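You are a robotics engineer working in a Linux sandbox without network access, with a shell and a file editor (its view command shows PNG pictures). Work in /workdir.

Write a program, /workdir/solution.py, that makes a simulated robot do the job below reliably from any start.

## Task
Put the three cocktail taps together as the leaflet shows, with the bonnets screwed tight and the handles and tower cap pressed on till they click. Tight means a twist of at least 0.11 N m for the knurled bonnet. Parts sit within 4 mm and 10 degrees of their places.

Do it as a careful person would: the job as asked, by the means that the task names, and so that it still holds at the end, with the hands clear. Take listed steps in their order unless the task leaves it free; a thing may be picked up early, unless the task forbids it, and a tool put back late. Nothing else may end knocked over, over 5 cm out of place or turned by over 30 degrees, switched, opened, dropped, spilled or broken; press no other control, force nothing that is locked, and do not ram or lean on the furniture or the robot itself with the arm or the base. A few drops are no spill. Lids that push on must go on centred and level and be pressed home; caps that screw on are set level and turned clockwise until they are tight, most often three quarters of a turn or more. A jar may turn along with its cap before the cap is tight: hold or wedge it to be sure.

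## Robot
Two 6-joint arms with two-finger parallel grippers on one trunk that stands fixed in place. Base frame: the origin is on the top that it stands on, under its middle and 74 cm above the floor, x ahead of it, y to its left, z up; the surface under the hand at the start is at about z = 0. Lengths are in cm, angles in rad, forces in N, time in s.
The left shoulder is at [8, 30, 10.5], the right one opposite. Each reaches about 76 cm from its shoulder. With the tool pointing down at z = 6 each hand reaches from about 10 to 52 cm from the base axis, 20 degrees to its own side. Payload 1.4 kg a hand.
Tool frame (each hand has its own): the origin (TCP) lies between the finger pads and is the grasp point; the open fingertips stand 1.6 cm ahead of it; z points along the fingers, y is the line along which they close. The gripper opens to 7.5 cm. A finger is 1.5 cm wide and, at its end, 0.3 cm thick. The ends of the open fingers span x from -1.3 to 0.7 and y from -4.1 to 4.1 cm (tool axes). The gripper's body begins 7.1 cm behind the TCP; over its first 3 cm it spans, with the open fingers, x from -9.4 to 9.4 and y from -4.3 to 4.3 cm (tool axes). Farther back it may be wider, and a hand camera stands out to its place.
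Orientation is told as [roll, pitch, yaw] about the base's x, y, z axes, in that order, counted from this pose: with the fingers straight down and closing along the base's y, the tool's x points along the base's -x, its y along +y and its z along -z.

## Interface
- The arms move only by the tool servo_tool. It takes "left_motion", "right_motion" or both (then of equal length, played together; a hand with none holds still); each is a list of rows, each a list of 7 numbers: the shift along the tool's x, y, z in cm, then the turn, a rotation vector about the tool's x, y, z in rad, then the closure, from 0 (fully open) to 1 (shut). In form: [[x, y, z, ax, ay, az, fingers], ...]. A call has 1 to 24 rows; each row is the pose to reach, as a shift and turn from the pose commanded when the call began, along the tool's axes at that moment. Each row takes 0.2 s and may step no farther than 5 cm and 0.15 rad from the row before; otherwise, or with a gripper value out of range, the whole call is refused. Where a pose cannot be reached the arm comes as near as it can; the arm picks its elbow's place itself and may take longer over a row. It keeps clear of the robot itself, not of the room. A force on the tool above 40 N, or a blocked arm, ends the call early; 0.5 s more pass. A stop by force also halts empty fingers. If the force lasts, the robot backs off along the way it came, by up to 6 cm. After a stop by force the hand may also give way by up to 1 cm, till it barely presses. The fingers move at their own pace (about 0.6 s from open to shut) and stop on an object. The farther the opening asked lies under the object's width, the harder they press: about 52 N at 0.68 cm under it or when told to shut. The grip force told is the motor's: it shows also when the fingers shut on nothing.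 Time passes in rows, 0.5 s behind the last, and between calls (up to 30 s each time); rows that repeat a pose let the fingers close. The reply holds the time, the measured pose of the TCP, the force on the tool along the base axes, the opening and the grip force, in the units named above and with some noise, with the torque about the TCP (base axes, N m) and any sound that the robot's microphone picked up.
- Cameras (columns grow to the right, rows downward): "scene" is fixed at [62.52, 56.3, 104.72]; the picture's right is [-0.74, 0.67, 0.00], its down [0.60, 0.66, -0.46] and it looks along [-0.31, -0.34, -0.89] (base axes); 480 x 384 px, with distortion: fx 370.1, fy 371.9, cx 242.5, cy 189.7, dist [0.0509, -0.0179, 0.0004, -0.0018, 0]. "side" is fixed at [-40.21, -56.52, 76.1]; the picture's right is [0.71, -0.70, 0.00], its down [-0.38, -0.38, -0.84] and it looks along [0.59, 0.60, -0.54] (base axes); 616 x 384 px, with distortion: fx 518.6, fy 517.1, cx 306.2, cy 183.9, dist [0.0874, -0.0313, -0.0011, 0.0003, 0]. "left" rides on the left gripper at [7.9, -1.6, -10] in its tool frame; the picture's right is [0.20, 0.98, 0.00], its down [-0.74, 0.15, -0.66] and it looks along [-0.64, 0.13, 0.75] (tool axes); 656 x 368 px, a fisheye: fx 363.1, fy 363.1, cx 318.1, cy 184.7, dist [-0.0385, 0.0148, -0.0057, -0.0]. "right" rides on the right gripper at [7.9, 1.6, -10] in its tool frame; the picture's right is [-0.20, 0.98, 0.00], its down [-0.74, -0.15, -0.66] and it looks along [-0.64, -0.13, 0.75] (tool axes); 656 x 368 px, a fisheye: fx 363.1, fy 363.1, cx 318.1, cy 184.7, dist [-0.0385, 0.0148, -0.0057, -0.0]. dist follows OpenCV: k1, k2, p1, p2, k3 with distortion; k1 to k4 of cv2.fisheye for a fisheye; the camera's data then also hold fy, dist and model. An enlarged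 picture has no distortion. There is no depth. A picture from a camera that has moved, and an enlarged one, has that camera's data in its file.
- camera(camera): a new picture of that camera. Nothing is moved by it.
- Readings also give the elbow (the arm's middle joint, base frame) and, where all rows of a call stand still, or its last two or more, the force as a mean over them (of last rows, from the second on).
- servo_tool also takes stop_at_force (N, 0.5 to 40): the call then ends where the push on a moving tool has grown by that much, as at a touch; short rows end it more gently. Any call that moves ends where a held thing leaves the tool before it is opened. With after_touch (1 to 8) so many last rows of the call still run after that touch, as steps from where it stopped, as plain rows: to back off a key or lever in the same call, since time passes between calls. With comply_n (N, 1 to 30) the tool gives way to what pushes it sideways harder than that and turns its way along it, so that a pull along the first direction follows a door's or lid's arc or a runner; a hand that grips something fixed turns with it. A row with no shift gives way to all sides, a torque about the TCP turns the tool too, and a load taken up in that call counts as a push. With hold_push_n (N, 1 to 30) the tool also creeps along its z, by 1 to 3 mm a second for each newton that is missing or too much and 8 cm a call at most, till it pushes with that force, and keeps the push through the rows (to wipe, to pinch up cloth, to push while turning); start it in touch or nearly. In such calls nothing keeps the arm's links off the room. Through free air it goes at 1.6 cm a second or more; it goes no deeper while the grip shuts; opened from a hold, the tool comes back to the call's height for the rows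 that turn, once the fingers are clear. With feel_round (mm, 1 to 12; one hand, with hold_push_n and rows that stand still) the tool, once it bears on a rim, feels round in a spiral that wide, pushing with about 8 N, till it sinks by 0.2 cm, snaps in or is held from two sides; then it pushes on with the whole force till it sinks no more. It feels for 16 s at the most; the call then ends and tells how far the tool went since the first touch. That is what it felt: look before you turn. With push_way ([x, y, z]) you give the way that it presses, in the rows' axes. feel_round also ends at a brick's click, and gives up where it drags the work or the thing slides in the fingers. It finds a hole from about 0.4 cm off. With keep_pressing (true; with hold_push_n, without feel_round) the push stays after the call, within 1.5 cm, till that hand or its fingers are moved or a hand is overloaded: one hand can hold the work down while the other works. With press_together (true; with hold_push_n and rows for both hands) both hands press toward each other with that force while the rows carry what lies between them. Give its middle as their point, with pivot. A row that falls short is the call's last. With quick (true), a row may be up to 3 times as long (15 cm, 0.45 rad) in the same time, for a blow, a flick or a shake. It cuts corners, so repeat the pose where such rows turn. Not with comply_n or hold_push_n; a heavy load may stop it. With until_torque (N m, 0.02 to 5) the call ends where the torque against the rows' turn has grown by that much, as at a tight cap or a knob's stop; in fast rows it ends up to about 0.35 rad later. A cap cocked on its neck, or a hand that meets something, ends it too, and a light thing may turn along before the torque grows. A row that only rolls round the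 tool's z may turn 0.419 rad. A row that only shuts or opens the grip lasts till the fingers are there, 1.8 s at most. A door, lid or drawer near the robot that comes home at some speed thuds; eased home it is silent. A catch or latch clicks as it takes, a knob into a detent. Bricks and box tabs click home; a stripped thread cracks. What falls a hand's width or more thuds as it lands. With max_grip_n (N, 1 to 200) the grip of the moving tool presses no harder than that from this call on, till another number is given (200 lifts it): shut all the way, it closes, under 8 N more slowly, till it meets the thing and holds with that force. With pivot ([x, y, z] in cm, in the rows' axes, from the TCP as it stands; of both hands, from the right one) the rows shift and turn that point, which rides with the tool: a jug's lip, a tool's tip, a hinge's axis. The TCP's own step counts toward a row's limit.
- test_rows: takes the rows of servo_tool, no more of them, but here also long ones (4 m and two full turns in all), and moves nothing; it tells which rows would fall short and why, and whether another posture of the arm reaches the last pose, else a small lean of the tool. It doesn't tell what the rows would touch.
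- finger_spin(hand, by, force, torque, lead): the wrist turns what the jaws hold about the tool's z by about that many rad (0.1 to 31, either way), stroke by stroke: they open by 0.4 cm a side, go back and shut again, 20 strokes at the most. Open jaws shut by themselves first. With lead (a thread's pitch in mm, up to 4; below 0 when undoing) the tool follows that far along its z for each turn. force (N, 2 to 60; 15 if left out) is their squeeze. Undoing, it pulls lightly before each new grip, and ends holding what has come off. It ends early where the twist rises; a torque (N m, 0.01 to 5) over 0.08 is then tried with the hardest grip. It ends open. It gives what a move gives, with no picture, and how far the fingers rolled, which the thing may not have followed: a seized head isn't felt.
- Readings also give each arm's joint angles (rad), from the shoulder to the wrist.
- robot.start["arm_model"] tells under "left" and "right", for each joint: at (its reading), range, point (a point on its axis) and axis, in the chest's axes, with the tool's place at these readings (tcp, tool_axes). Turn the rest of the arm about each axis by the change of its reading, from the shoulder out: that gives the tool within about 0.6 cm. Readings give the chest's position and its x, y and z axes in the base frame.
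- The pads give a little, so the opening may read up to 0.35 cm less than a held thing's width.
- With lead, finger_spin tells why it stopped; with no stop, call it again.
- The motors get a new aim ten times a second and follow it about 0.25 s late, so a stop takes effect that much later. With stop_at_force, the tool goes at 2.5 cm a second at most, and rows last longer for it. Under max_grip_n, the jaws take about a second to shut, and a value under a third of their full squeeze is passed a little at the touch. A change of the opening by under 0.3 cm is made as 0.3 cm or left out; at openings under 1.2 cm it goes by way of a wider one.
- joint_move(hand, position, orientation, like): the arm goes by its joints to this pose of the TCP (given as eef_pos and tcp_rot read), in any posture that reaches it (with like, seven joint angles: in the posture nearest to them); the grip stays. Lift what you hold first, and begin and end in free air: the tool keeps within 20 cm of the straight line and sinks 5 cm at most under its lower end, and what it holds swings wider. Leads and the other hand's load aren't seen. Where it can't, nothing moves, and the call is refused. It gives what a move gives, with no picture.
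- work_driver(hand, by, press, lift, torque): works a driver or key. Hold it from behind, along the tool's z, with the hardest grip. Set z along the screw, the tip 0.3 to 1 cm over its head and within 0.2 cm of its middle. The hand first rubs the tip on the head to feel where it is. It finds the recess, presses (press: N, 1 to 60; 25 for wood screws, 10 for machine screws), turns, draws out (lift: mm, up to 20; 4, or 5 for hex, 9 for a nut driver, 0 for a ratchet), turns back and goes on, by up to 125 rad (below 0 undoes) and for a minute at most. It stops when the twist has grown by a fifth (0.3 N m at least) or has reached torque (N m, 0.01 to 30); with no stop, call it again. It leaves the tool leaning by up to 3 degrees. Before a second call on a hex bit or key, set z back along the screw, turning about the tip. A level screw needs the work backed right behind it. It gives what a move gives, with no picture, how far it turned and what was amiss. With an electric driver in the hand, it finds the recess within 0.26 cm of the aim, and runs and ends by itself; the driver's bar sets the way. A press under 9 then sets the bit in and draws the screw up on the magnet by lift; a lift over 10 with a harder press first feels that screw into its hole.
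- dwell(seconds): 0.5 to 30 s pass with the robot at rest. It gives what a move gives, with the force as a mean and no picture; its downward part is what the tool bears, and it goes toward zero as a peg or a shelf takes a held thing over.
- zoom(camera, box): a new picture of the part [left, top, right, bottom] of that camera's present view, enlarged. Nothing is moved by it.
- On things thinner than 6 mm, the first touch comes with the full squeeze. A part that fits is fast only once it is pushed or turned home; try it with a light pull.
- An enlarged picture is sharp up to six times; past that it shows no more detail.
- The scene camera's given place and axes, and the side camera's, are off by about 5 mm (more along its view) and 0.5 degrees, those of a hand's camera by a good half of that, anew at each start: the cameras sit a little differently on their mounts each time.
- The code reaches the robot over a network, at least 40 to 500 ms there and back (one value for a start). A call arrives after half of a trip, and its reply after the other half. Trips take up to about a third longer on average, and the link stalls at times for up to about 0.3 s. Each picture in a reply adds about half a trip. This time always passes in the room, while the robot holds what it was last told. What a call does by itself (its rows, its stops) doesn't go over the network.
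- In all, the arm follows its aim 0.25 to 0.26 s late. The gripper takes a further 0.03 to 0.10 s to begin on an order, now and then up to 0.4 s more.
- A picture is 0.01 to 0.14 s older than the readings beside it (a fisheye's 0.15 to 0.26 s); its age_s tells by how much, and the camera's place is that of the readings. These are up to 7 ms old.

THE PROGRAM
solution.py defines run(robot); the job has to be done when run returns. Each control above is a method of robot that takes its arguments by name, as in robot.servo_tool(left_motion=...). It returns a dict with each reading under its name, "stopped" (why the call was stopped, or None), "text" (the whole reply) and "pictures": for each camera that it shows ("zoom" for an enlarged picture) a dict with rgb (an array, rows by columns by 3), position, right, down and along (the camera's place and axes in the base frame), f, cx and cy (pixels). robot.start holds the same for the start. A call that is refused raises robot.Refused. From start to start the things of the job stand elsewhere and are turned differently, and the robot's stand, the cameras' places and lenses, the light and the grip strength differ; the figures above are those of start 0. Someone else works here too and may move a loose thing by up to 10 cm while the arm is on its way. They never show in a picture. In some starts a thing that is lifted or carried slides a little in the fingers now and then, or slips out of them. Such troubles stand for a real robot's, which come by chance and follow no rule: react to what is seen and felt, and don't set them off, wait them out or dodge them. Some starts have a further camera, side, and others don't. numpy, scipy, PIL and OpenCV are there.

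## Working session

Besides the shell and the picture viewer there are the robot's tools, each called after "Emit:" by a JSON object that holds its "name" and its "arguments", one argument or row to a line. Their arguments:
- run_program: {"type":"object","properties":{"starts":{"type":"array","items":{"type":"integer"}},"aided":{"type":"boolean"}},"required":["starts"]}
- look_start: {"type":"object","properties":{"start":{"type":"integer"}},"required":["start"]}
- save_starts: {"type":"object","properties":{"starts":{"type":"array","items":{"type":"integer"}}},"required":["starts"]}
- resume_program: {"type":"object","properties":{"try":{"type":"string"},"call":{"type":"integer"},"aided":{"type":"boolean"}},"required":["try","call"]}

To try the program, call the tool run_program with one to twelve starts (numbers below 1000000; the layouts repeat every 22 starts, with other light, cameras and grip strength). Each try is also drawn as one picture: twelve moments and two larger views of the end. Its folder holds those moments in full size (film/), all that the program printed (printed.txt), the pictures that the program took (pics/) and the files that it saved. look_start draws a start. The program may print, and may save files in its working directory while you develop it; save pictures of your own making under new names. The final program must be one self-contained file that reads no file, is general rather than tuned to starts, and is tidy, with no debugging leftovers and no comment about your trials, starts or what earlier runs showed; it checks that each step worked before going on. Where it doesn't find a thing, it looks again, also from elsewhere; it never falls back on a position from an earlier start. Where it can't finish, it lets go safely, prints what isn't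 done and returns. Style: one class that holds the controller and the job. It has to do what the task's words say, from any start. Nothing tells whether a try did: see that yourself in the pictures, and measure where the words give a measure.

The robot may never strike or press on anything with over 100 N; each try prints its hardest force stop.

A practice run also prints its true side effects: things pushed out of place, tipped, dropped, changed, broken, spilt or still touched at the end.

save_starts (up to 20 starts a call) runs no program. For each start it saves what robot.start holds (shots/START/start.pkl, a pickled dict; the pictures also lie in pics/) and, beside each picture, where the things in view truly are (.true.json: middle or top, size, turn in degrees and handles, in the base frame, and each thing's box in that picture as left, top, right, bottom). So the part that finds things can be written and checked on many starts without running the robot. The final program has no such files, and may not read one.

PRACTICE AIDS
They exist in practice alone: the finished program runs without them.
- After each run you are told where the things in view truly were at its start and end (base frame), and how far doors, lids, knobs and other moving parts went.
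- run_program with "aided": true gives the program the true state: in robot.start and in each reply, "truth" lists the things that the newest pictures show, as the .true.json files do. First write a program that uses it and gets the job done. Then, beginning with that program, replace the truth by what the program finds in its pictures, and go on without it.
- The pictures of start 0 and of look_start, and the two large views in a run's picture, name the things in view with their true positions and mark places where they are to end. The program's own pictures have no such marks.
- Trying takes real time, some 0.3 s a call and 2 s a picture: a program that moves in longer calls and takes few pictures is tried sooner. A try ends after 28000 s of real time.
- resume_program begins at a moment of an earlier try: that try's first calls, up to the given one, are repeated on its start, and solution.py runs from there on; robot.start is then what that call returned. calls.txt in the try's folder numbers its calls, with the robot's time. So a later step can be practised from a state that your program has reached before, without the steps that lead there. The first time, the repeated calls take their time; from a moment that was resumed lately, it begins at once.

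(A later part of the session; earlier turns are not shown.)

```bash
cd /workdir && cat src/b_vision.py
```

```text
# ---------------------------------------------------------------- shapes and their edges

def shape(solids=(), lines=(), soft=(), rings=(), cones=(), paint=()):
    """lines: (a, b); soft: lines that look sharp only from afar; rings: (middle, axis, r, the normals (outward,
    along) of the two faces that meet there); cones, seen by their outline: (a, b, ra, rb); paint: (colour, point)."""
    return Record(solids=list(solids), lines=list(lines), soft=list(soft), rings=list(rings), cones=list(cones),
                  paint=list(paint), disc=None)


def joined(*parts):
    """One shape of several (pose, shape)."""
    whole = shape()
    for M, s in parts:
        whole.solids += moved(M, s.solids)
        whole.lines += [apply(M, ends) for ends in s.lines]
        whole.rings += [(apply(M, c), M[:3, :3] @ axis, *rest) for c, axis, *rest in s.rings]
        whole.cones += [(apply(M, a), apply(M, b), ra, rb) for a, b, ra, rb in s.cones]
        whole.paint += [(colour, apply(M, p)) for colour, p in s.paint]
    return whole


def lathe(profile, paint=()):
    """A shape turned about z. Its profile of (r, z) runs up the outside and in over the top."""
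    profile = np.array(profile, float)
    normals = np.diff(profile, axis=0)[:, ::-1] * [1, -1]
    normals /= norm(normals, axis=1, keepdims=True)
    rising = [(a, b) for a, b in zip(profile, profile[1:]) if b[1] > a[1]]
    return shape(solids=[cone(*a, *b) for a, b in rising],
                 rings=[(Z * z, Z, r, (m, n)) for (r, z), m, n in zip(profile[1:], normals, normals[1:]) if m @ n < 0.87],
                 cones=[(Z * a[1], Z * b[1], a[0], b[0]) for a, b in rising], paint=paint)


def ring(middle, r):
    return middle, Z, r, ((0, 1), (0, 1))


def frame(x0, x1, y0, y1, z):
    corners = [(x0, y0, z), (x1, y0, z), (x1, y1, z), (x0, y1, z)]
    return list(zip(corners, corners[1:] + corners[:1]))


def rounded(lo, hi, r):
    """A block with rounded edges."""
    B = block(lo, hi)
    bevels = [np.r_[B[i, :3] + B[j, :3], B[i, 3] + B[j, 3] - 0.6 * r] * 0.5 ** 0.5
              for i in range(6) for j in range(i) if i % 3 != j % 3]
    corners = list(product(*zip(np.add(lo, r), np.subtract(hi, r))))
    return shape(solids=[np.vstack([B] + bevels)],
                 cones=[(a, b, r, r) for a, b in product(corners, corners)
                        if a < b and np.not_equal(a, b).sum() == 1])


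def edges(s, eye, step):
    """Points along the shape's edges and outlines as seen from eye, and their directions."""
    lines = np.reshape(s.lines + (s.soft if norm(eye) > 45 else []), (-1, 2, 3))
    if s.cones:
        a, b, ra, rb = (np.array(v, float).reshape(len(v), -1) for v in zip(*s.cones))
        length = norm(b - a, axis=1, keepdims=True)
        d = (b - a) / length
        height = ((eye - a) * d).sum(1, keepdims=True)
        u = eye - a - height * d
        far = norm(u, axis=1, keepdims=True) + 1e-9
        c = (ra + (rb - ra) * height / length) / far
        for k in (1, -1):
            w = (c * u + k * np.sqrt(np.maximum(1 - c * c, 0)) * np.cross(d, u)) / far
            lines = np.vstack([lines, np.stack([a + ra * w, b + rb * w], 1)[np.abs(c[:, 0]) < 0.98]])

    def spread(lengths):
        n = np.maximum(np.round(lengths / step), 1).astype(int)
        i = np.repeat(np.arange(len(n)), n)
        return i, ((np.arange(len(i)) - (np.cumsum(n) - n)[i] + 0.5) / n[i])[:, None]

    d = lines[:, 1] - lines[:, 0]
    i, t = spread(norm(d, axis=1))
    points, ways = lines[i, 0] + t * d[i], d[i]
    if s.rings:
        middle, axis, r, faces = (np.array(v, float) for v in zip(*s.rings))
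        u = np.cross(axis, Y)
        u /= norm(u, axis=1, keepdims=True)
        i, t = spread(2 * np.pi * r)
        out = np.cos(2 * np.pi * t) * u[i] + np.sin(2 * np.pi * t) * np.cross(axis, u)[i]
        rim = middle[i] + r[i, None] * out
        facing = (faces[i] @ np.stack([out, axis[i]], 1) @ (eye - rim)[..., None]).max((1, 2)) > 0
        points, ways = np.vstack([points, rim[facing]]), np.vstack([ways, np.cross(axis[i], out)[facing]])
    return points, ways / norm(ways, axis=1, keepdims=True)


def hull(s, step):
    """Points all over the shape."""
    return np.vstack([edges(s, eye, step)[0] for eye in ((50, 0, 40), (0, -50, -40))] + [c[:2] for c in s.cones])


def toppled(s, angle):
    """The pose of a shape that is tipped over by an angle and lies on the table."""
    return shift(z=-apply(turn(1, angle), hull(s, 0.2))[:, 2].min()) @ turn(1, angle)


# ---------------------------------------------------------------- pictures

def make_view(picture):
    """A pinhole picture with the camera's pose in the base frame."""
    C = shift(*picture["position"])
    C[:3, :3] = Rotation.from_matrix(np.array([picture[k] for k in ("right", "down", "along")]).T).as_matrix()
    rgb = cv2.GaussianBlur(np.ascontiguousarray(picture["rgb"]).astype(np.float32), (0, 0), 0.6)
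    return Record(rgb=rgb, tone=np.sqrt(rgb + 4), f=picture["f"], middle=np.array([picture["cx"], picture["cy"]]),
                  size=np.array(rgb.shape[1::-1]), pose=C, screens=[], maps={})


def project(view, points):
    return view.middle + view.f * points[..., :2] / np.maximum(points[..., 2:], 1e-3)


def shows(view, points):
    """Which points of the world show in a view."""
    Q = apply(inv(view.pose), points)
    uv = project(view, Q)
    ok = (Q[:, 2] > 5) & ((uv > 0) & (uv < view.size)).all(1)
    ok[ok] = ~hidden(points[ok], view.pose[:3, 3], view.screens)
    return ok


def outline(s, M, view, spacing, clip=True):
    """The shape's edge points that show in the view: in its own frame, in the camera's,
    in pixels, and their normals in the picture."""
    N = inv(view.pose) @ M
    eye = inv(N)[:3, 3]
    P, D = edges(s, eye, spacing * norm(eye) / view.f)
    Q = apply(N, P)
    uv = project(view, Q)
    ok = Q[:, 2] > 2
    if clip:
        ok &= ((uv > 3) & (uv < view.size - 4)).all(1)
    ok[ok] = ~hidden(P[ok], eye, s.solids + moved(inv(M), view.screens))
    tangent = project(view, Q[ok] + 0.01 * D[ok] @ N[:3, :3].T) - uv[ok]
    tangent /= norm(tangent, axis=1, keepdims=True) + 1e-12
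    return P[ok], Q[ok], uv[ok], tangent[:, ::-1] * [1, -1]


def edge_peaks(view, uv, normal, reach):
    """Offsets along the normals at which the picture has edges, and their weights."""
    k = np.arange(-reach - 1, reach + 1.01, 0.5)
    across = uv[:, None] + k[None, :, None] * normal[:, None]
    profile = 0
    for t in range(-2, 3):
        at = (across + t * (normal[:, ::-1] * [1, -1])[:, None]).astype(np.float32)
        profile = profile + cv2.remap(view.tone, at, None, cv2.INTER_LINEAR, borderMode=cv2.BORDER_REPLICATE) / 5
    slope = norm(profile[:, 2:] - profile[:, :-2], axis=2)
    a, b, c = slope[:, :-2], slope[:, 1:-1], slope[:, 2:]
    peak = (b > a) & (b >= c) & (b > 0.12)
    offset = k[2:-2] + 0.25 * (a - c) / np.where(peak, a - 2 * b + c, -1e9)
    return offset, np.where(peak, b * b / (b * b + 0.25), 0)


def fit(s, M, views, spread, widths=(6, 3, 1.5, 0.8), pivot=np.eye(4), expected=None):
    """Moves a shape from pose M till its edges lie on those of the pictures. spread tells how far it may
    shift and turn about the pivot, from M or from where it is expected. Gives the pose, the share of
    the edges that was found, and how firmly the pictures fix the pose (an information matrix)."""
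    prior = np.diag(np.square(2.0 / np.array(spread)))
    origin = inv((M if expected is None else expected) @ pivot)
    for width in widths:
        rows = []
        for view in views:
            P, Q, uv, normal = outline(s, M, view, 5)
            if len(P):
                g = view.f / Q[:, 2:] * np.c_[normal, -(normal * Q[:, :2]).sum(1) / Q[:, 2]]
                g = g @ (inv(view.pose) @ M @ pivot)[:3, :3]
                rows.append((np.c_[g, np.cross(apply(inv(pivot), P), g)],
                             *edge_peaks(view, uv, normal, int(3 * width + 2))))
        if sum(len(r[0]) for r in rows) < 12:
            return Record(pose=M, match=0.0, info=np.zeros((6, 6)), count=0)
        J, offset, weight = (np.vstack(v) for v in zip(*rows))
        so_far, x = untwist(origin @ M @ pivot), np.zeros(6)
        for _ in range(8):
            near = weight * np.exp(-0.5 * ((offset - (J @ x)[:, None]) / width) ** 2)
            total = near.sum(1)
            found = total / (total + 0.15)
            info = J.T @ (J * found[:, None])
            x = np.linalg.solve(info + prior * width,
                                J.T @ ((near * offset).sum(1) / (total + 0.15)) - width * prior @ so_far)
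        M = M @ pivot @ twist(x) @ inv(pivot)
    return Record(pose=M, match=found.mean(), info=info / 4, count=len(found))


def edge_maps(view, radius):
    """For eight directions, how much more than usual an edge runs that way within radius of each pixel."""
    if "edges" not in view.maps:
        gx, gy = (cv2.Sobel(view.tone, -1, *d) / 8 for d in ((1, 0), (0, 1)))
        xx, xy, yy = (cv2.GaussianBlur(v.sum(2), (0, 0), 1) for v in (gx * gx, gx * gy, gy * gy))
        across = [xx * np.cos(a) ** 2 + xy * np.sin(2 * a) + yy * np.sin(a) ** 2 for a in np.arange(8) * np.pi / 8]
        view.maps["edges"] = [np.maximum(v - 4 * (xx + yy - v), 0) / (xx + yy + 0.12) for v in across]
    if radius not in view.maps:
        disc = cv2.getStructuringElement(cv2.MORPH_ELLIPSE, (2 * radius + 1,) * 2)
        maps = np.array([cv2.GaussianBlur(cv2.dilate(m, disc), (0, 0), 0.5 * radius + 0.3)
                         for m in view.maps["edges"]])
        usual = cv2.blur(maps.mean(0), (8 * radius + 9,) * 2)
        view.maps[radius] = np.pad(maps - usual, ((0, 0), (1, 1), (1, 1))).astype(np.float16)
    return view.maps[radius]


def colour_map(view, colour):
    """How much each pixel looks like the colour, from 0 to 1."""
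    if "hues" not in view.maps:
        rgb = view.rgb + 6
        light = rgb.sum(2)
        grey = np.median((rgb / light[..., None])[::4, ::4].reshape(-1, 3), 0)
        r, g, b = np.moveaxis(rgb / np.clip(grey, (0.32, 0.32, 0.26), (0.41, 0.345, 0.35)), 2, 0)
        small = cv2.resize(light / 3, None, fx=0.125, fy=0.125, interpolation=cv2.INTER_AREA)
        around = cv2.resize(cv2.medianBlur(small.clip(0, 255).astype(np.uint8), 41), light.shape[::-1]) + 1.0
        view.maps["hues"] = (r - b) / (r + b), (r - g) / (r + g), light / 3 / around
    if colour not in view.maps:
        warm, red, bright = view.maps["hues"]

        def rise(v, lo, hi):
            return np.clip((v - lo) / (hi - lo), 0, 1)

        view.maps[colour] = np.pad({
            "brass": lambda: rise(warm, 0.12, 0.3) * rise(red, 0.24, 0.16) * rise(red, -0.04, 0.02),
            "wood": lambda: rise(warm, 0.08, 0.18) * rise(red, 0.02, 0.07) * rise(red, 0.3, 0.22),
            "red": lambda: rise(red, 0.3, 0.4),
            "orange": lambda: rise(warm, 0.3, 0.45) * rise(red, 0.1, 0.16) * rise(red, 0.4, 0.32),
            "green": lambda: rise(red, -0.12, -0.22),
            "dark": lambda: rise(bright, 0.85, 0.6) * rise(warm, 0.25, 0.15),
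            "white": lambda: rise(bright, 1.15, 1.4) * rise(warm, 0.2, 0.1)}[colour](), 1)
    return view.maps[colour]


def pixels(view, points, offsets):
    """Rows and columns, in a map with a border, of camera points shifted by each of the offsets."""
    uv = project(view, points + (offsets @ view.pose[:3, :3])[:, None])
    uv = np.clip(uv + 1.5, 0, view.size + 1).astype(int)
    return uv[..., 1], uv[..., 0]


def painted(s, M, view, offsets=np.zeros((1, 3))):
    """How well the picture has the shape's colours at pose M shifted by each of the offsets."""
    if not s.paint:
        return np.zeros(len(offsets))
    colours, P = (np.array(v) for v in zip(*s.paint))
    N = inv(view.pose) @ M
    shown = ~hidden(P, inv(N)[:3, 3], s.solids + moved(inv(M), view.screens), 0.25)
    kinds = set(colours[shown])
    return sum((colour_map(view, c)[pixels(view, apply(N, P[shown & (colours == c)]), offsets)].mean(1)
                for c in kinds), np.zeros(len(offsets))) / max(len(kinds), 1)


def scores(s, M, views, offsets, step):
    """How well the shape fits the pictures at pose M shifted by each of the offsets, which lie step apart."""
    total = np.zeros(len(offsets))
    for view in views:
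        P, Q, _, normal = outline(s, M, view, 5, clip=False)
        if len(P) < 6:
            continue
        few = slice(None, None, 1 + len(P) // 200)
        radius = int(2 ** np.clip(np.round(np.log2(0.5 * step * view.f / norm(Q.mean(0)))), 0, 4))
        way = np.round(np.arctan2(normal[few, 1], normal[few, 0]) / (np.pi / 8)).astype(int) % 8
        total += edge_maps(view, radius)[(way, *pixels(view, Q[few], offsets))].mean(1, dtype=np.float32)
        total += 0.3 * painted(s, M, view, offsets)
    return total


def square(half, step):
    steps = np.arange(-round(half / step), round(half / step) + 1) * step
    return np.array([(x, y, 0.0) for x in steps for y in steps])


def search(s, poses, views, offsets, step, count=1, apart=3.0, allowed=None):
    """The best places of a shape, shifted from any of the poses by any of the offsets: (score, place, pose)."""
    table = np.array([scores(s, M, views, offsets, step) for M in poses])
    places = np.array([M[:3, 3] + offsets for M in poses])
    if allowed:
        table[~allowed(places.reshape(-1, 3)).reshape(table.shape)] = -9
    found = []
    while len(found) < count and table.max() > -9:
        i, j = np.unravel_index(table.argmax(), table.shape)
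        found.append((table[i, j], shift(*offsets[j]) @ poses[i], poses[i]))
        table[norm(places - places[i, j], axis=2) < apart] = -9
    return found


def track(s, poses, view, reach, spread, pivot, level=False, roll=24):
    """Fits a shape that lies within reach of one of the poses, the likeliest first, shifted level or across the view.
    A shape that is mostly a disc fits however that is turned, so it is tried rolled by up to so many degrees."""
    ray = (poses[0] @ pivot)[:3, 3] - view.pose[:3, 3]
    scale = view.f / norm(ray)
    step = max(reach / 14, 3 / scale)
    offsets = square(reach, step)
    if not level:
        across = np.cross(ray, view.pose[:3, 0])
        offsets = offsets[:, :2] @ [v / norm(v) for v in (across, np.cross(ray, across))]
    starts = search(s, poses, [view], offsets, step, 3, 2.5 * step) + [(0, pose, pose) for pose in poses[:4]]
    widths = np.geomspace(0.9 * step * scale, 0.9, 6)
    seen = max((fit(s, M, [view], spread, widths, pivot, pose) for _, M, pose in starts), key=lambda seen: seen.match)
    if s.disc is not None and roll:
        seen = max((fit(s, seen.pose @ s.disc @ turn(2, a * DEG) @ inv(s.disc), [view], [0.15] * 3 + [0.02, 0.03, 0.05],
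                        np.geomspace(0.06 * scale + 1, 0.9, 4), s.disc) for a in range(-roll, roll + 1, 4)),
                   key=lambda seen: (seen.match - 0.3) * seen.count)
    seen.paint = painted(s, seen.pose, view)[0]
    seen.share = seen.count / max(len(outline(s, seen.pose, altered(view, screens=[]), 5, clip=False)[0]), 1)
    return seen
```

```bash
cd /workdir && cat src/c_shapes.py
```

```text
# ---------------------------------------------------------------- the things

def fingers(width):
    """The gripper's fingers in the tool frame."""
    tip, corner = ($t0x, 0, $t0z), ($b0x, 0, $b0z)
    back = [($a0x, $a0y, $a0z), ($a1x, $a1y, $a1z), ($a2x, $a2y, $a2z)]
    slant = [($b1x, $b1y, $b1z), ($b2x, $b2y, $b2z)]
    pieces = ([tip, corner, *back[:2], slant[0], (0.45, 0, -0.7), (-0.6, 0.15, 1.5), (-2.4, 0.05, -0.6)],
              [*back[1:], slant[1], (0.45, 0, -0.7), (-2.4, 0.05, -0.6), (0.4, 0.4, -6), (0.4, 2.4, -6),
               (-7, 0.6, -6), (-7, 2.3, -6)])
    finger = shape(solids=[ConvexHull(p).equations * [1, 1, 1, -1] for p in pieces],
                   lines=[(tip, corner), (tip, back[0]), back[:2], back[1:], slant])
    hand = joined(*[(np.diag([1, k, 1, 1]) @ shift(y=width / 2), finger) for k in (1, -1)])
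    hand.solids.append(block((-9.7, -6.3, -12), (1.1, 6.3, -6.0)))
    return hand


FINGERTIPS = edges(fingers(0), Z, 0.15)[0]
TAPS = (7.8, 0.0, -7.8)
NECK_X, NECK_Z, SLOT_X, SLOT_Z, COLUMN_Z, SEAT_X, PLATE_Z = $fx, 19.4, $sx, $sz, $colz, $seatx, 0.6
BADGES, FLAT, ROUND = ("red", "orange", "green"), ("tray", "grate"), ("cap", "lever", "bush", "bonnet", "handle")
RACK_ROW = (7.0, 0.0, -7.0)


def tower_shape():
    top = [(-4.8, y, 18.5) for y in (-9.8, -5.5, -2.5, 2.5, 5.5, 9.8)]
    sides = [(x, y, 16.6) for x in (-6.6, -3.0) for y in (-10, -5, -3, 3, 5, 10)]
    column = [(2.6 * np.cos(a), 2.6 * np.sin(a), z) for a in np.arange(6) * 60 * DEG for z in (4, 10)]
    body = shape(
        solids=[cone($cr, 0, $cr, COLUMN_Z, 20), block((-3.2, -1.6, 15), (-1, 1.6, 18.4))],
        lines=frame(SEAT_X - $seata, SEAT_X + $seata, -$seatb, $seatb, $seatz),
        rings=[ring(Z * COLUMN_Z, $cr), ring(Z * COLUMN_Z, $cri), ring(Z * $footz, $fr)]
        + [ring((x, y, PLATE_Z), 0.48) for x in ($wx0, $wx1) for y in ($wy, -$wy)],
        cones=[(Z * 2, Z * 19.9, $cr, $cr)],
        paint=[("brass", p) for p in top + sides + column]
        + [("dark", (x, y, PLATE_Z)) for x in (-15, -9, 1) for y in (-10, -5, 5, 10)])
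    tap = shape(
        solids=[block((SLOT_X - $sw, -$sl, 18), (SLOT_X + $sw, $sl, SLOT_Z)),
                rod((NECK_X, 0, 16.5), (NECK_X, 0, NECK_Z), $fro, 12), rod((-6.5, 0, 16.4), (-11.4, 0, 16.4), 1.2),
                rod((-6.5, 0, 16.4), (-7.7, 0, 16.4), 1.6), rod((-11.2, 0, 16.4), (-12.5, 0, 15.3), 0.9, 6),
                rod((-12.6, 0, 15.6), (-13.07, 0, 12.3), 0.55, 8)],
        lines=frame(SLOT_X - $hw, SLOT_X + $hw, -$hl, $hl, SLOT_Z)
        + frame(SLOT_X - $sw, SLOT_X + $sw, -$sl, $sl, SLOT_Z),
        rings=[ring((NECK_X, 0, NECK_Z), r) for r in ($fro, $fri)],
        cones=[((NECK_X, 0, 17.7), (NECK_X, 0, NECK_Z - 0.1), $fro, $fro),
               (($sp0x, 0, 14.4), ($sp1x, 0, 12.6), $sp0r, $sp0r)])
    bar = rounded(($bx0, -$by, $bz0), ($bx1, $by, $bz1), $br)
    plate = rounded(($px0, -$py, $pz0), ($px1, $py, PLATE_Z), $pr)
    return joined(*[(np.eye(4), s) for s in (body, bar, plate)], *[(shift(y=y), tap) for y in TAPS])


def badge_shape(colour):
    disc = lathe([(0, -$dt), ($dr, -$dt), ($dr, $dt), (0, $dt)],
                 [(colour, (x, y, z)) for x, y in ((1.5, 0), (-1.5, 0), (1.2, 1.2), (-1.2, -1.2)) for z in (0.4, -0.4)])
    tab = shape(solids=[block((-0.25, -$tabw, 0), (0.25, $tabw, 1.7))],
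                lines=[((x, y, 0.2), (x, y, 1.6)) for x in (-0.25, 0.25) for y in (-$tabw, $tabw)]
                + frame(-$tabt, $tabt, -$tabb, $tabb, $tabz))
    middle = shift(z=$dz) @ turn(1, np.pi / 2)
    return altered(joined((middle, disc), (np.eye(4), tab)), disc=middle)


def rack_shape():
    board = shape(solids=[block((-$rx0, -$ry, 0), ($rx1, $ry, 1.4))],
                  lines=frame(-$rx0, $rx1, -$ry, $ry, 1.4) + frame(-$rx2, $rx3, -$ry2, $ry2, 0),
                  paint=[("wood", (x, y, 1.4)) for x in (-6, -2.7, 2.7, 6) for y in (-9.5, -3.5, 3.5, 9.5)])
    holder = shape(solids=[block((-0.75, -1.45, 1.4), (0.75, 1.45, $holdz))])
    return joined((np.eye(4), board), *[(shift(y=y), holder) for y in RACK_ROW])


def tray_shape():
    a, b, h = $traya, $trayb, 2.2
    walls = [block((-a, -b, 0), (a, b, 0.15))] + [block((x, -b, 0), (x + 0.15, b, h)) for x in (a - 0.15, -a)] \
        + [block((-a, y, 0), (a, y + 0.15, h)) for y in (b - 0.15, -b)]

    def sides(a, b, z):
        return [((x, 0.6 - b, z), (x, b - 0.6, z)) for x in (a, -a)] + [((0.6 - a, y, z), (a - 0.6, y, z)) for y in (b, -b)]

    return shape(solids=walls, lines=sides($rima, $rimb, h) + sides(a, b, $trayl),
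                 soft=frame(-$trayc, $trayc, -$trayd, $trayd, 0.15))


def grate_shape():
    a, b, h = $ga, $gb, $gh
    bars = shape(solids=[block((-a, -b, 0.8), (a, b, h))]
                 + [block((x - 0.2, -b, 0), (x + 0.2, b, h)) for x in (a - 0.2, 0.2 - a)],
                 lines=frame(-a, a, -b, b, h) + [((x, -b, 0), (x, b, 0)) for x in (a, -a)]
                 + [((-3.5, y + d, h), (3.5, y + d, h)) for y in np.linspace(-$gs, $gs, 18) for d in ($gw, -$gw)],
                 paint=[("dark", (x, y, h)) for x in (-3, 0, 3) for y in np.linspace(-10.5, 10.5, 8)])
    tab = rounded((-$gta, -$gtb, h), ($gta, $gtb, $gtz), 0.1)
    return joined((np.eye(4), bars), (shift(y=$gty), tab), (shift(y=-$gty), tab))


def leaflet_shape():
    corners = [(0, -21, 0.3), (0, 21, 0.3), (14.85, 21, 26), (14.85, -21, 26)]
    return shape(solids=[ConvexHull(corners + [(17, 21, 0), (17, -21, 0)]).equations * [1, 1, 1, -1]],
                 lines=zip(corners, corners[1:] + corners[:1]),
                 paint=[("white", (14.85 * k, y, 0.4 + 25.7 * k)) for k in (0.03, 0.5, 0.97) for y in (-20, -9, 9, 20)])


SHAPES = {
    "leaflet": leaflet_shape(),
    "tower": tower_shape(), "rack": rack_shape(), "tray": tray_shape(), "grate": grate_shape(),
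    **{colour: badge_shape(colour) for colour in BADGES},
    "cap": lathe([(0, 0), ($c0r, 0), ($c0r, $c0z), ($c1r, $c0z), ($c1r, $c1z), ($c2r, $c2z), (0.5, $c3z), (0, $c3z)],
                 [("brass", (x, y, 2.7)) for x in (-1.2, 1.2) for y in (-1.2, 1.2)]),
    "lever": lathe([(0, 0), ($l0r, 0), ($l1r, $l1z), ($l1r, $l2z), ($l2r, $l3z), ($l2r, $l4z), ($l3r, 4.6), (0, 4.6)]),
    "bush": lathe([(0, 0), ($ur, 0), ($ur3, $uz), ($ur2, $uH), ($uh, $uH), ($uh, 0.9)],
                  [("white", (x, y, 1.0)) for x in (-0.5, 0.5) for y in (-0.5, 0.5)]),
    "bonnet": lathe([(0, 0), ($nr, 0), ($nr, $nz), ($nr2, 2.2), ($nh, 2.2), ($nh, 2.0)], [("dark", Z * 2.2)]),
    "handle": lathe([(0, 0), ($h0r, 0), ($h0r, $h0z), ($h1r, $h0z), ($h2r, $h2z), ($h3r, $h3z), ($h4r, $h4z),
                     ($h5r, $h5z), (0.3, 8.2), (0, 8.2)]),
}
SHAPES["stocked rack"] = joined((np.eye(4), SHAPES["rack"]), *[
    (shift(x, y, 1.4), altered(SHAPES[kind], paint=[])) for y in RACK_ROW
    for x, kind in ((0, "red"), (5.2, "handle"))])
HULLS = {kind: hull(s, 1.5) for kind, s in SHAPES.items()}
BOUNDS = {kind: np.percentile(hull(s, 0.2), (0, 100), axis=0) + [[-0.5], [0.5]] for kind, s in SHAPES.items()}
# How a thing may lie once it has fallen, and how high the tops are on which it may land.
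RESTS = {kind: [toppled(SHAPES[kind], a * DEG) for a in angles] for kind, angles in {
    "tray": (0,), "grate": (0,), "cap": (0, 90, 180), "bonnet": (0, 90, 180), "bush": (0, 90), "lever": (0, 94.4),
    "handle": (0, 86.6), **dict.fromkeys(BADGES, (0, 90))}.items()}
TOPS = {"tower": PLATE_Z, "rack": 1.4, "tray": 0.15, "grate": 1.5}
# What a fit has to reach to count: the share of its edges found, its colours, and the share of it that shows.
PROOF = {"leaflet": (0.72, 0.4, 0.5), "stocked rack": (0.68, 0.35, 0.55), "grate": (0.7, 0, 0.45),
         "tray": (0.66, 0, 0.6), "cap": (0.65, 0.5, 0.45), "bush": (0.6, 0.5, 0.7), "bonnet": (0.52, 0, 0.75),
         "lever": (0.5, 0, 0.5), "handle": (0.6, 0, 0.5), **dict.fromkeys(BADGES, (0.55, 0.3, 0.5))}
# The things on the table, the most striking first, and the score from which a place is worth a closer look.
LIKELY = {"leaflet": 0.5, "stocked rack": 0.38, "grate": 0.42, "tray": 0.42, "cap": 0.42, "bush": 0.55, "bonnet": 0.25}
RANK = {kind: i for i, kind in enumerate(LIKELY)}
TABLE = np.array([[-38.0, -52.0], [32.0, 58.0]])       # the top about the tower; walls stand behind and to the left
SPOTS = np.mgrid[TABLE[0, 0]:TABLE[1, 0] + 1:2, TABLE[0, 1]:TABLE[1, 1] + 1:2, 0:1][..., 0].transpose(1, 2, 0)


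def thing_at(kind, pose):
    return Record(kind=kind, pose=pose, lost=pose is None, fell=False, tumbled=False, placed=False, done=False)


def is_round(kind, pose):
    """Whether a thing at a pose is the same however it is turned on the table."""
    return kind in ROUND and abs(pose[2, 2]) > 0.7


def alike(kind, pose):
    """The poses at which a thing lies as it does at the given one."""
    poses = pose @ turn(2, np.arange(0, 360, 10 if kind in ROUND else 180) * DEG)
    if kind == "bush" and pose[2, 2] < 0.7:
        return np.vstack([poses, poses @ shift(z=1) @ turn(1, np.pi)])
    return poses[:1] if kind in BADGES and pose[2, 2] > 0.7 else poses


def covers(thing, points):
    """Which points lie within the outline of a thing, seen from above."""
    back = inv(levelled(thing.pose, 0))
    outer, local = apply(back @ thing.pose, HULLS[thing.kind])[:, :2], apply(back, points)[:, :2]
    return ((local > outer.min(0) - 0.5) & (local < outer.max(0) + 0.5)).all(1)


def propped(kind, flat, out, slope):
    """The pose of a flat thing with the side that lies toward out raised."""
    half = BOUNDS[kind][1] - 0.5
    return flat @ twist(np.r_[-out * half, np.cross(out, Z) * slope]) @ shift(*out * half)


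def holds(spot, width, tilts, best, yaws=(0,), bite=0.1, floor=0.12, margin=2.2, cost=0.0, out=0 * X):
    """Ways to hold a thing, with the fingers reaching past a spot on it by bite, but no lower than floor.
    out leads away from the thing where it is held by a wall."""
    ways = []
    for tilt, yaw in product(tilts, yaws):
        pose = shift(*spot) @ pointing(tilt, yaw) @ shift(-np.clip(tilt / 100, -0.3, 0.15), 0, bite - 1.6)
        lowest = apply(pose, [(0.6, 0, 1.6), (-0.65, 0, 1.5), (-1.3, 0, 0.7)])[:, 2].min()
        ways.append(Record(pose=shift(z=max(floor - lowest, 0)) @ pose, width=width, opening=min(width + margin, 7.5),
                           cost=cost + 0.03 * abs(tilt - best), out=out))
    return ways


def rescue(kind, height, width, yaws=(0, 180), margin=2.2):
    """Ways to pick up a thing that has fallen over, at a height on its axis."""
    return [altered(hold, pose=inv(rest) @ hold.pose) for rest in RESTS[kind][1:] for spot in [apply(rest, height * Z)]
            for hold in holds(spot, width, range(-50, 55, 10), 0, yaws, min(spot[2], 1.2), 0.08, margin)]


def both_sides(ways):
    return ways + [altered(hold, pose=turn(2, np.pi) @ hold.pose, out=-hold.out) for hold in ways]


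def faces(spots, normal, thickness):
    """Where a wall, and its like at the other side of a thing, can be pushed: (spot, way)."""
    return [(np.multiply(spot, (k, k, 1)) - way * thickness / 2, way)
            for spot in spots for k in (1, -1) for way in (normal, -normal)]


def part(holds, squeeze, depth, lift, rescue=(), aside=0.0, faces=(), click=False):
    """depth: how far it goes in. lift: how far it is raised to be carried. aside: how far beside its place
    it is set down, to be pushed there."""
    return Record(holds=holds, squeeze=squeeze, depth=depth, lift=lift, rescue=list(rescue), aside=aside, faces=faces,
                  click=click)


GYRATION = 7.0      # how far from their middle the friction of the tray and the grate acts
LOW, STEEP = range(-30, 50, 10), (-40, -30, -20, -10, 0, 10, *range(20, 55, 5), 60, 70)
PARTS = {
    "tray": part(both_sides(holds((0, 11.87, 0), 0.35, LOW, 10, (0, 180), floor=0.65, cost=0.5, out=Y)
                            + [hold for y in (0, -8, 8) for hold in holds(
                                (4.37, y, 0), 0.35, LOW, 10, (90, -90), floor=0.65, cost=abs(y) / 5, out=X)]),
                 200, 0.63, 3.0, aside=3.7,
                 faces=faces([(4.35, y, 1.15) for y in (0, -3, 3, -9, 9)], X, 0.3) + faces([(0, 11.85, 1.15)], Y, 0.3)),
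    "grate": part(both_sides(holds((0, 11, 1.85), 1.05, LOW, 15, (0, 180), floor=1.7, out=Y)), 200, 1.8, 3.0, aside=4.0,
                  faces=faces([(0, 11, 2.1)], Y, 1.04) + faces([(0, 11, 2.1)], X, 2.4)),
    "cap": part(holds(0.9 * Z, 5.4, STEEP, 20), 60, 0.95, 3.0, rescue("cap", 1.5, 5.4), click=True),
    "lever": part(holds(2.4 * Z, 0.8, range(15, 80, 5), 25, bite=0.3), 40, 1.6, 3.6, rescue("lever", 2.9, 0.8)),
    "bush": part(holds(0.38 * Z, 1.9, STEEP, 25), 25, 3.0, 4.4, rescue("bush", 0.65, 1.9)),
    "bonnet": part(holds(0.4 * Z, 2.9, STEEP, 25), 40, 3.3, 4.9, rescue("bonnet", 1.0, 2.9)),
    "handle": part(holds(5.2 * Z, 2.36, range(25, 75, 5), 35, bite=0.6), 60, 1.5, 4.0, rescue("handle", 5.8, 2.36),
                   click=True),
    **dict.fromkeys(BADGES, part(
        holds(3.6 * Z, 0.62, range(25, 75, 5), 35, (90, -90))
        + [altered(hold, pose=shift(z=-0.9) @ hold.pose)
           for hold in holds(4.0 * Z, 5.0, range(25, 95, 5), 35, (0, 180), 1.4, margin=1.3)],
        40, 1.4, 3.6, rescue("red", 4.0, 5.0, (0, 30, -30, 180, 150, -150), 1.6)))}

# The leaflet's steps, each a list of parts with their places.
TAP_PARTS = {"lever": 17.8, "bush": 19.4, "bonnet": 19.1, "handle": 20.9}
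THREAD = 0.5        # how far a bonnet sinks as it is screwed down
STROKE_STEP = 7.5 * DEG
STEPS = [[("tray", shift(SEAT_X, 0, PLATE_Z))], [("grate", shift(SEAT_X, 0, 1.0))], [("cap", shift(z=19.0))],
         [(colour, shift(SLOT_X, y, 18.6)) for colour, y in zip(BADGES, TAPS)]] \
    + [[(kind, shift(NECK_X, y, z)) for y in taps] for taps in (TAPS[:1], TAPS[1:]) for kind, z in TAP_PARTS.items()]
```

```bash
cd /workdir && cat src/d_motion.py src/e_look.py
```

```text
Setback = RuntimeError      # a step did not go as planned and has to be tried anew
TROUBLES = (Setback, ValueError)


class TapAssembly:
    """The controller of the two arms and the job."""

    def __init__(self, robot):
        self.robot = robot
        self.reply = robot.start
        self.random = np.random.default_rng(0)
        self.sounds = []
        self.stand = np.eye(4)      # the robot's base frame in the world
        self.cameras = [Record(name=name, lens=picture)
                        for name, picture in robot.start["pictures"].items() if name not in SIDE]
        self.things = []
        self.piece = None           # the thing that is being mounted
        self.todo = sum(STEPS, [])
        self.room = []
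        self.unseen = []            # where things may stand that are not found yet
        self.arms = []
        for hand in SIDE:
            arm = Record(name=hand, lens=robot.start["pictures"][hand], width=7.5, squeeze=None, held=None,
                         flaws=USUAL_FLAWS, sights=[], drift=np.eye(4), barred=[])
            arm.read = read_pose(robot.start, hand)
            arm.eye = inv(self.footing(arm) @ arm.read) @ make_view(arm.lens).pose      # the camera in the tool frame
            self.arms.append(arm)

    # ------------------------------------------------------------ where the arms truly are

    @staticmethod
    def footing(arm):
        return shift(6, 30 * SIDE[arm.name])

    def foot(self, arm, flaws):
        return arm.drift @ self.stand @ self.footing(arm) @ twist(flaws[:6])

    @staticmethod
    def bend(q, flaws):
        """How far the joints truly stand from their readings: offsets, and sag under the links' weight."""
        return np.r_[0, flaws[6:11]] + gravity_torques(q) @ (np.eye(4, 6, 1) * flaws[11:, None])

    def frames(self, arm, q, flaws=None):
        flaws = arm.flaws if flaws is None else flaws
        foot = self.foot(arm, flaws)
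        return [foot @ F for F in chain(q + self.bend(q, flaws))]

    @staticmethod
    def joints(arm):
        return solve_joints(arm.read)

    @staticmethod
    def within_limits(q):
        return ((q > LIMITS[0] - 0.005) & (q < LIMITS[1] + 0.005)).all()

    def tool(self, arm):
        return self.frames(arm, self.joints(arm))[6]

    def joints_for(self, arm, poses):
        """The readings at which the tool truly stands at these poses."""
        true = q = solve_joints(inv(self.foot(arm, arm.flaws)) @ poses)
        for _ in range(2):
            q = true - self.bend(q, arm.flaws)
        return q

    def learn(self, arm, view, seen, truly, doubt):
        """Refits the arm's flaws, given that a thing that truly stands at a pose, within doubt, was seen."""
        cover = inv(seen.info + np.diag([0.01] * 3 + [1.0] * 3)) + np.diag(np.square(doubt))
        arm.sights.append((view.joints, inv(self.frames(arm, view.joints)[6]) @ seen.pose, inv(truly),
                           inv(np.linalg.cholesky(cover))))
        q, in_tool, back, weight = (np.array(v) for v in zip(*arm.sights))

        def misfit(flaws):
            off = weight @ untwist(back @ self.frames(arm, q, flaws)[6] @ in_tool)[..., None]
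            return np.r_[off.ravel(), (flaws - USUAL_FLAWS) / FLAW_SPREAD]

        arm.flaws = least_squares(misfit, arm.flaws, x_scale=FLAW_SPREAD, loss="soft_l1", f_scale=2, max_nfev=20).x

    # ------------------------------------------------------------ keeping clear

    def balls(self, arm, q, width, load=None):
        """Middles (posture, ball, xyz) and radii of the balls that make up an arm and its load."""
        F = self.frames(arm, q)
        groups = [(6, hand_balls(arm.name, width))] + [(i, np.array(b)) for i, b in LINK_BALLS.items()]
        if load is not None:
            points = HULLS[load.kind]
            cell = max(np.ptp(points, axis=0).max() / 12, 0.7)
            points = apply(load.grip, points[np.unique(np.round(points / cell), axis=0, return_index=True)[1]])
            groups.append((6, np.c_[points, np.full(len(points), 0.1)]))
        middles = [b[:, :3] @ np.swapaxes(F[i][:, :3, :3], 1, 2) + F[i][:, None, :3, 3] for i, b in groups]
        return np.concatenate(middles, 1), np.concatenate([b[:, 3] for _, b in groups])

    def clearance(self, arm, q, width, load=None, but=(), finesse=1.0, alone=False):
        """The least gap between the arm and anything else in each posture, joint limits included.
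        The fingers' gap counts finesse times."""
        wrist = SHOULDER[0] + np.sin(q[:, 1:4].cumsum(1)) @ [UPPER_ARM, FOREARM, WRIST]
        gap = np.nan_to_num(np.minimum(150 * np.minimum(q - LIMITS[0], LIMITS[1] - q).min(1), wrist - 4), nan=-9.0)
        ok = gap > 0
        if not ok.any():
            return gap
        middles, radii = self.balls(arm, q[ok], width, load)
        far = middles[..., 2].copy()
        for S in self.room + self.unseen:
            far = np.minimum(far, (middles @ S[:, :3].T - S[:, 3]).max(2))
        for thing in self.things:
            if thing.lost or thing is arm.held or any(thing is b for b in but):
                continue
            local = apply(inv(thing.pose), middles)
            lo, hi = BOUNDS[thing.kind]
            near = np.maximum(lo - local, local - hi).max(2) < radii + 3
            if near.any():
                far[near] = np.minimum(far[near], distance(local[near], SHAPES[thing.kind].solids))
        for other in self.arms:
            if other is not arm and not alone:
                their, sizes = self.balls(other, self.joints(other)[None], other.width, other.held)
                near = np.maximum(their[0].min(0) - middles, middles - their[0].max(0)).max(2) < 12
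                far[near] = np.minimum(far[near], (cdist(middles[near], their[0]) - sizes - 2).min(1, initial=99))
        far -= radii
        far[:, :FINGER_BALLS] *= finesse
        upper = np.flatnonzero(radii == LINK_BALLS[1][0][3])
        hand = middles[:, FINGER_BALLS:upper[0], None] - middles[:, None, upper]
        own = (norm(hand, axis=3) - radii[FINGER_BALLS:upper[0], None] - radii[upper]).min((1, 2))
        gap[ok] = np.min([gap[ok], far.min(1), own, 2 * leeway(arm.name, q[ok]) - 0.3], 0)
        return gap

    def route(self, arm, start, goal):
        """Postures between which the arm goes freely from start to goal."""
        ends = np.array([start, goal])
        if not self.within_limits(goal):
            raise Setback("a pose is out of the %s arm's reach" % arm.name)
        slack = self.clearance(arm, ends, arm.width, arm.held) - 0.15
        barred = [q for q in arm.barred if not near_any(q, ends)]

        def blocked(q):
            need = np.minimum((slack + 0.12 * norm((q[:, None] - ends) * LEVERS, axis=2)).min(1), 2.2)
            return (self.clearance(arm, q, arm.width, arm.held) < need) | near_any(q, barred)

        def free(path):
            return not blocked(spaced(path, 1.5)).any()

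        def toll(q):
            """A way counts more where it raises or tips a load."""
            if not arm.held:
                return np.ones(len(q))
            load = self.frames(arm, np.vstack([ends, q]))[6] @ arm.held.grip
            return 1 + np.maximum(load[2:, 2, 3] - load[:2, 2, 3].max() - 3, 0) / 3 \
                + 5 * norm(load[2:, :3, 2] - load[1, :3, 2], axis=1)

        def effort(path):
            q = spaced(path, 4)
            return norm(np.diff(q, axis=0) * LEVERS, axis=1) @ np.convolve(toll(q), (1, 1), "valid")

        if free(ends):
            return ends
        q, ways = ends, []
        for wide in (0.15, 0.3, *[0.6] * 14):
            more = self.scatter(arm, ends, wide)
            q = np.vstack([q, more[~blocked(more)]])
            path = cheapest_way(q, toll(q), free)
            ways += [] if path is None else [path]
            if ways and (toll(ways[-1]).max() < 2.5 or len(ways) > 7):
                break
        if not ways:
            raise Setback("no free way for the %s arm" % arm.name)
        path = min(ways, key=effort)
        least = effort(path)
        for _ in range(20 * len(path)):         # takes out detours, of all joints or of some
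            q = spaced(path, 5)
            i, j = np.sort(self.random.choice(len(q), 2, replace=False))
            some = self.random.random(6) < self.random.choice((0.3, 1))
            part = np.where(some, np.linspace(q[i], q[j], j + 1 - i), q[i:j + 1])
            other = np.vstack([q[:i], part, q[j + 1:]])
            if effort(other) < 0.98 * least and free(part):
                path, least = other, effort(other)
        return path

    def scatter(self, arm, ends, wide, count=1000):
        """Postures about the way between two. In many of them a load is only shifted and turned level."""
        share = self.random.uniform(-0.1, 1.1, (count, 1)).clip(0, 1)
        noise = self.random.normal(size=(count, 6)) * wide
        q = ends[0] + share * (ends[1] - ends[0]) + noise * self.random.random((count, 1)) * 1.5
        if arm.held:
            way = line(*self.frames(arm, ends)[6] @ arm.held.grip)
            way = way[(share[:, 0] * (len(way) - 1)).astype(int)]
            loads = turn(2, 2.5 * noise[:, 3]) @ way
            loads[:, :3, 3] = way[:, :3, 3] + noise[:, :3] * [22, 22, 6] + 2 * Z
            q = np.vstack([q[:count // 3], self.joints_for(arm, loads @ inv(arm.held.grip))])
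        return q[np.isfinite(q).all(1)]

    # ------------------------------------------------------------ moving

    def call(self, name, **arguments):
        try:
            reply = getattr(self.robot, name)(**arguments)
        except self.robot.Refused as refusal:
            raise Setback("the robot refused a call: %s" % refusal) from None
        if "t" in reply:
            self.reply = reply
            for arm in self.arms:
                arm.read = read_pose(reply, arm.name)
        self.sounds += [line for line in reply["text"].splitlines() if line.startswith("heard")]
        return reply

    def play(self, arm, poses, **options):
        """Sends poses in the arm's own frame as rows. Gives why the arm stopped short, if it did."""
        closure = 1 - (arm.width if arm.squeeze is None else arm.squeeze) / 7.5
        aim = arm.read
        poses = [P for A, B in zip([aim, *poses], poses) for P in line(A, B, 4.5, 0.145)[1:]]
        for i in range(0, len(poses), 24):
            rows = [[*map(float, untwist(inv(aim) @ P)), float(closure)] for P in poses[i:i + 24]]
            reply = self.call("servo_tool", **{arm.name + "_motion": rows}, **options)
            aim = poses[i:i + 24][-1]
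            stop = reply["stopped"] or next((k for k in reply if "out of reach" in k), None)
            if arm.held and self.reply[arm.name + "_width"] < arm.held.hold.width / 2:
                thing, arm.held = arm.held, None
                thing.pose, thing.lost, thing.fell = self.tool(arm) @ thing.grip, True, True
                raise Setback("the %s slipped out of the fingers" % thing.kind)
            if stop:
                return stop
        return None

    def travel(self, arm, goal):
        """Goes to a posture by a free way."""
        self.swing(arm, self.route(arm, self.joints(arm), goal))

    def swing(self, arm, path):
        q = spaced(path, 0.3)
        poses = chain(q)[6]
        steps = untwist(inv(poses[:-1]) @ poses[1:])
        way = np.r_[0, np.maximum(norm(steps[:, :3], axis=1) / 3.0, norm(steps[:, 3:], axis=1) / 0.11).cumsum()]
        marks = np.linspace(0, way[-1], 2 + int(way[-1]))[1:]
        rows = list(poses[np.searchsorted(way, marks - 1e-9)])
        stop = self.play(arm, rows + rows[-1:] * 2)
        if stop:
            ahead = norm((q - self.joints(arm)) * LEVERS, axis=1).argmin() + 12
            arm.barred.append(q[min(ahead, len(q) - 1)])
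            raise Setback("the %s arm stopped on its way: %s" % (arm.name, stop))

    def slide(self, arm, goal, step=1.0, rest=2, **options):
        """Moves the tool straight to a pose in the world. Gives why it stopped short, if it did."""
        q = self.joints_for(arm, goal)
        if not self.within_limits(q):
            raise Setback("a pose is out of the %s arm's reach" % arm.name)
        rows = list(line(arm.read, chain(q)[6], step, 0.06)[1:])
        return self.play(arm, rows + rows[-1:] * rest, **options)

    def open_to(self, arm, width):
        if arm.squeeze is not None or abs(width - arm.width) > 0.05:
            arm.width, arm.squeeze = width, None
            self.play(arm, [arm.read] * 2)

    # ------------------------------------------------------------ looking

    def zoom(self, camera, middle, reach):
        size = np.array(camera.lens["rgb"].shape[1::-1])
        middle = np.clip(np.array([camera.lens["cx"], camera.lens["cy"]]) + middle, 30, size - 30)
        box = np.r_[np.maximum(middle - reach, 0), np.minimum(middle + reach, size)]
        view = make_view(self.call("zoom", camera=camera.name, box=[float(v) for v in box])["pictures"]["zoom"])
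        view.camera = camera
        return view

    def snap(self, arm, point, half):
        """An enlarged picture by the arm's camera that takes in half a width about a point in the world."""
        x, y, z = apply(inv(self.tool(arm) @ arm.eye), point)
        f, r = arm.lens["f"], np.hypot(x, y)
        angle = np.arctan2(r, z)
        angle *= 1 + sum(k * angle ** (2 * i + 2) for i, k in enumerate(arm.lens["dist"]))
        view = self.zoom(arm, f * angle * np.array([x, y]) / r, max(45, f * np.arctan2(half, np.hypot(r, z))))
        view.pose, view.joints = self.tool(arm) @ arm.eye, self.joints(arm)
        return view

    def look(self, camera, point, half, but=()):
        """The same by any camera, with all that may hide something in the picture."""
        if camera.name in SIDE:
            view = self.snap(camera, point, half)
        else:
            x, y, z = apply(inv(camera.pose), point)
            scale = camera.lens["f"] / z
            view = self.zoom(camera, np.array([x, y]) * scale, max(35, half * scale))
            view.pose = camera.pose
        view.screens = self.solids(but)
        for arm in self.arms:
            F = self.frames(arm, self.joints(arm))
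            ends = [F[i][:3, 3] for i in range(5)] + [apply(F[6], (-4.35, 0, -7))]
            view.screens += [rod(a, b, 3.8, 6) for a, b in zip(ends, ends[1:3 if arm is camera else None])]
            view.screens += moved(F[6], fingers(self.reply[arm.name + "_width"]).solids)
        return view

    def pose_of(self, thing):
        return next((self.tool(arm) @ thing.grip for arm in self.arms if arm.held is thing), thing.pose)

    def viewpoints(self, arm, point, near, far, gap=2.5, count=4000, alone=False):
        """Free postures in which the arm's camera has a point before it, and where the camera then is."""
        tilt, yaw, roll, u, v, depth = self.random.uniform((-25, 0, -25, -0.25, -0.35, near),
                                                           (65, 360, 25, 0.25, 0.05, far), (count, 6)).T
        rays = np.c_[u, v, np.ones(count)]
        poses = pointing(tilt, yaw) @ turn(0, roll * DEG)
        in_tool = apply(arm.eye, rays * (depth / norm(rays, axis=1))[:, None])
        poses[:, :3, 3] = point - (poses[:, :3, :3] @ in_tool[..., None])[..., 0]
        q = self.joints_for(arm, poses)
        ok = (self.clearance(arm, q, 7.5, arm.held, alone=alone) > gap) & ~near_any(q, arm.barred)
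        return q[ok], poses[ok] @ arm.eye

    def parking(self, arm):
        return np.array([0.35 * SIDE[arm.name], -0.55, 1.55, 1.55, 0.0, 0.0])

    def use(self, arm):
        """Takes the other arm out of the way."""
        for other in self.arms:
            if other is not arm and np.abs(self.joints(other) - self.parking(other)).max() > 0.1:
                self.travel(other, self.parking(other))
                other.drift = np.eye(4)

    def find_tower(self):
        """Sets the world frame on the tower, as the room's cameras show it."""
        views, tower = [self.zoom(camera, 0, 999) for camera in self.cameras], SHAPES["tower"]
        poses = [shift(x, y) @ turn(2, a * DEG) for x in (25, 55) for y in (-30, 0, 30) for a in range(0, 360, 12)]
        close = [search(tower, [M @ turn(2, a * DEG) for a in range(-9, 10, 3)], views, square(2.5, 0.5), 0.5)[0]
                 for _, M, _ in search(tower, poses, views, square(15, 1.5), 1.5, 4, 6)]
        M = max(close, key=lambda found: found[0])[1]
        seen = [fit(tower, M, [view], [1, 1, 0.7, 0.01, 0.01, 0.03], (3, 2, 1, 0.8)) for view in views]
        if max(s.match for s in seen) < 0.5:
            raise Setback("the tower was not found")
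        self.stand = inv(levelled(max(seen, key=lambda s: s.match).pose, 0))
        for camera, view, s in zip(self.cameras, views, seen):
            camera.pose = (inv(s.pose) if s.match > 0.5 else self.stand) @ view.pose
        self.things = [thing_at("tower", np.eye(4))]
        for arm in self.arms:
            arm.flaws, arm.sights = USUAL_FLAWS, []
        self.room = [np.array([[-1.0, 0, 0, -TABLE[1][0]]]), np.array([[0, -1.0, 0, -TABLE[1][1]]])] \
            + moved(self.stand, [cone(4.5, 0, 4.5, 10), rod((0, 0, 7), (-25, 0, 66), 3)] + [
                S for y in (30, -30) for S in moved(shift(6, y), [cone(4, 0, 6.5, 16), block((-3.6, -10, 0), (3.6, 10, 0.2))])])

    def gauge_camera(self, arm):
        """Finds how the camera sits on its mount, from its own fingers."""
        for _ in range(3):
            view = self.snap(arm, apply(self.tool(arm), (0, 0, -0.8)), 7)
            view.pose = arm.eye
            seen = fit(fingers(self.reply[arm.name + "_width"]), np.eye(4), [view], [0.3] * 3 + [0.005] * 3,
                       (16, 10, 6, 3, 1.5, 0.8), arm.eye)
            if seen.match > 0.7:
                arm.eye = inv(seen.pose) @ arm.eye
                return
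            self.swing(arm, [self.joints(arm), self.joints(arm) - [0, 0, 0, 0.15, 0, 0]])
        raise Setback("the %s hand's camera does not show its fingers" % arm.name)

    def sight_tower(self, arm):
        """Takes a picture of the whole tower and learns the arm's flaws from it."""
        tower, pivot = SHAPES["tower"], shift(-7, 0, 10)
        view = self.look(arm, pivot[:3, 3], 22, self.things[:1])
        ray = pivot[:3, 3] - view.pose[:3, 3]
        ray /= norm(ray)
        across = np.cross(ray, Z) / norm(np.cross(ray, Z))
        offsets = square(6, 0.6) @ [across, np.cross(ray, across), ray]
        starts = []
        for roll, depth in product((-6, -3, 0, 3, 6), (-1.5, 0, 1.5)):
            M = pivot @ twist(np.r_[depth * ray, roll * DEG * ray]) @ inv(pivot)
            table = scores(tower, M, [view], offsets, 0.6)
            starts.append((table.max(), shift(*offsets[table.argmax()]) @ M))
        starts.sort(key=lambda s: -s[0])
        seen = max((fit(tower, M, [view], [2] * 3 + [0.1] * 3, (8, 5, 3, 2, 1.2, 0.8), pivot) for _, M in starts[:4]),
                   key=lambda s: s.match)
        if seen.match > 0.72:
            seen.pose = seen.pose @ pivot
            self.learn(arm, view, seen, pivot, [0.05] * 3 + [0.002] * 3)
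        return seen.match > 0.72

    def gauge_arm(self, arm):
        """Looks at the tower from postures that differ much, to learn where the hand truly is."""
        self.use(arm)
        q, eyes = self.viewpoints(arm, (-7, 0, 11), 24, 42, gap=4.5)
        q = q[eyes[:, 2, 3] > 22]
        far = 200 - norm((q - self.joints(arm)) * LEVERS, axis=1)
        for n in range(min(8, len(q))):
            goal = q[far.argmax()]
            self.travel(arm, goal)
            self.sight_tower(arm)
            if len(arm.sights) >= 4:
                return
            far = np.minimum(far if n else np.inf, norm((q - goal) * [1, 1, 1, 1, 1, 0.5], axis=1))
        if len(arm.sights) < 2:
            raise Setback("the %s hand's camera does not find the tower" % arm.name)
```

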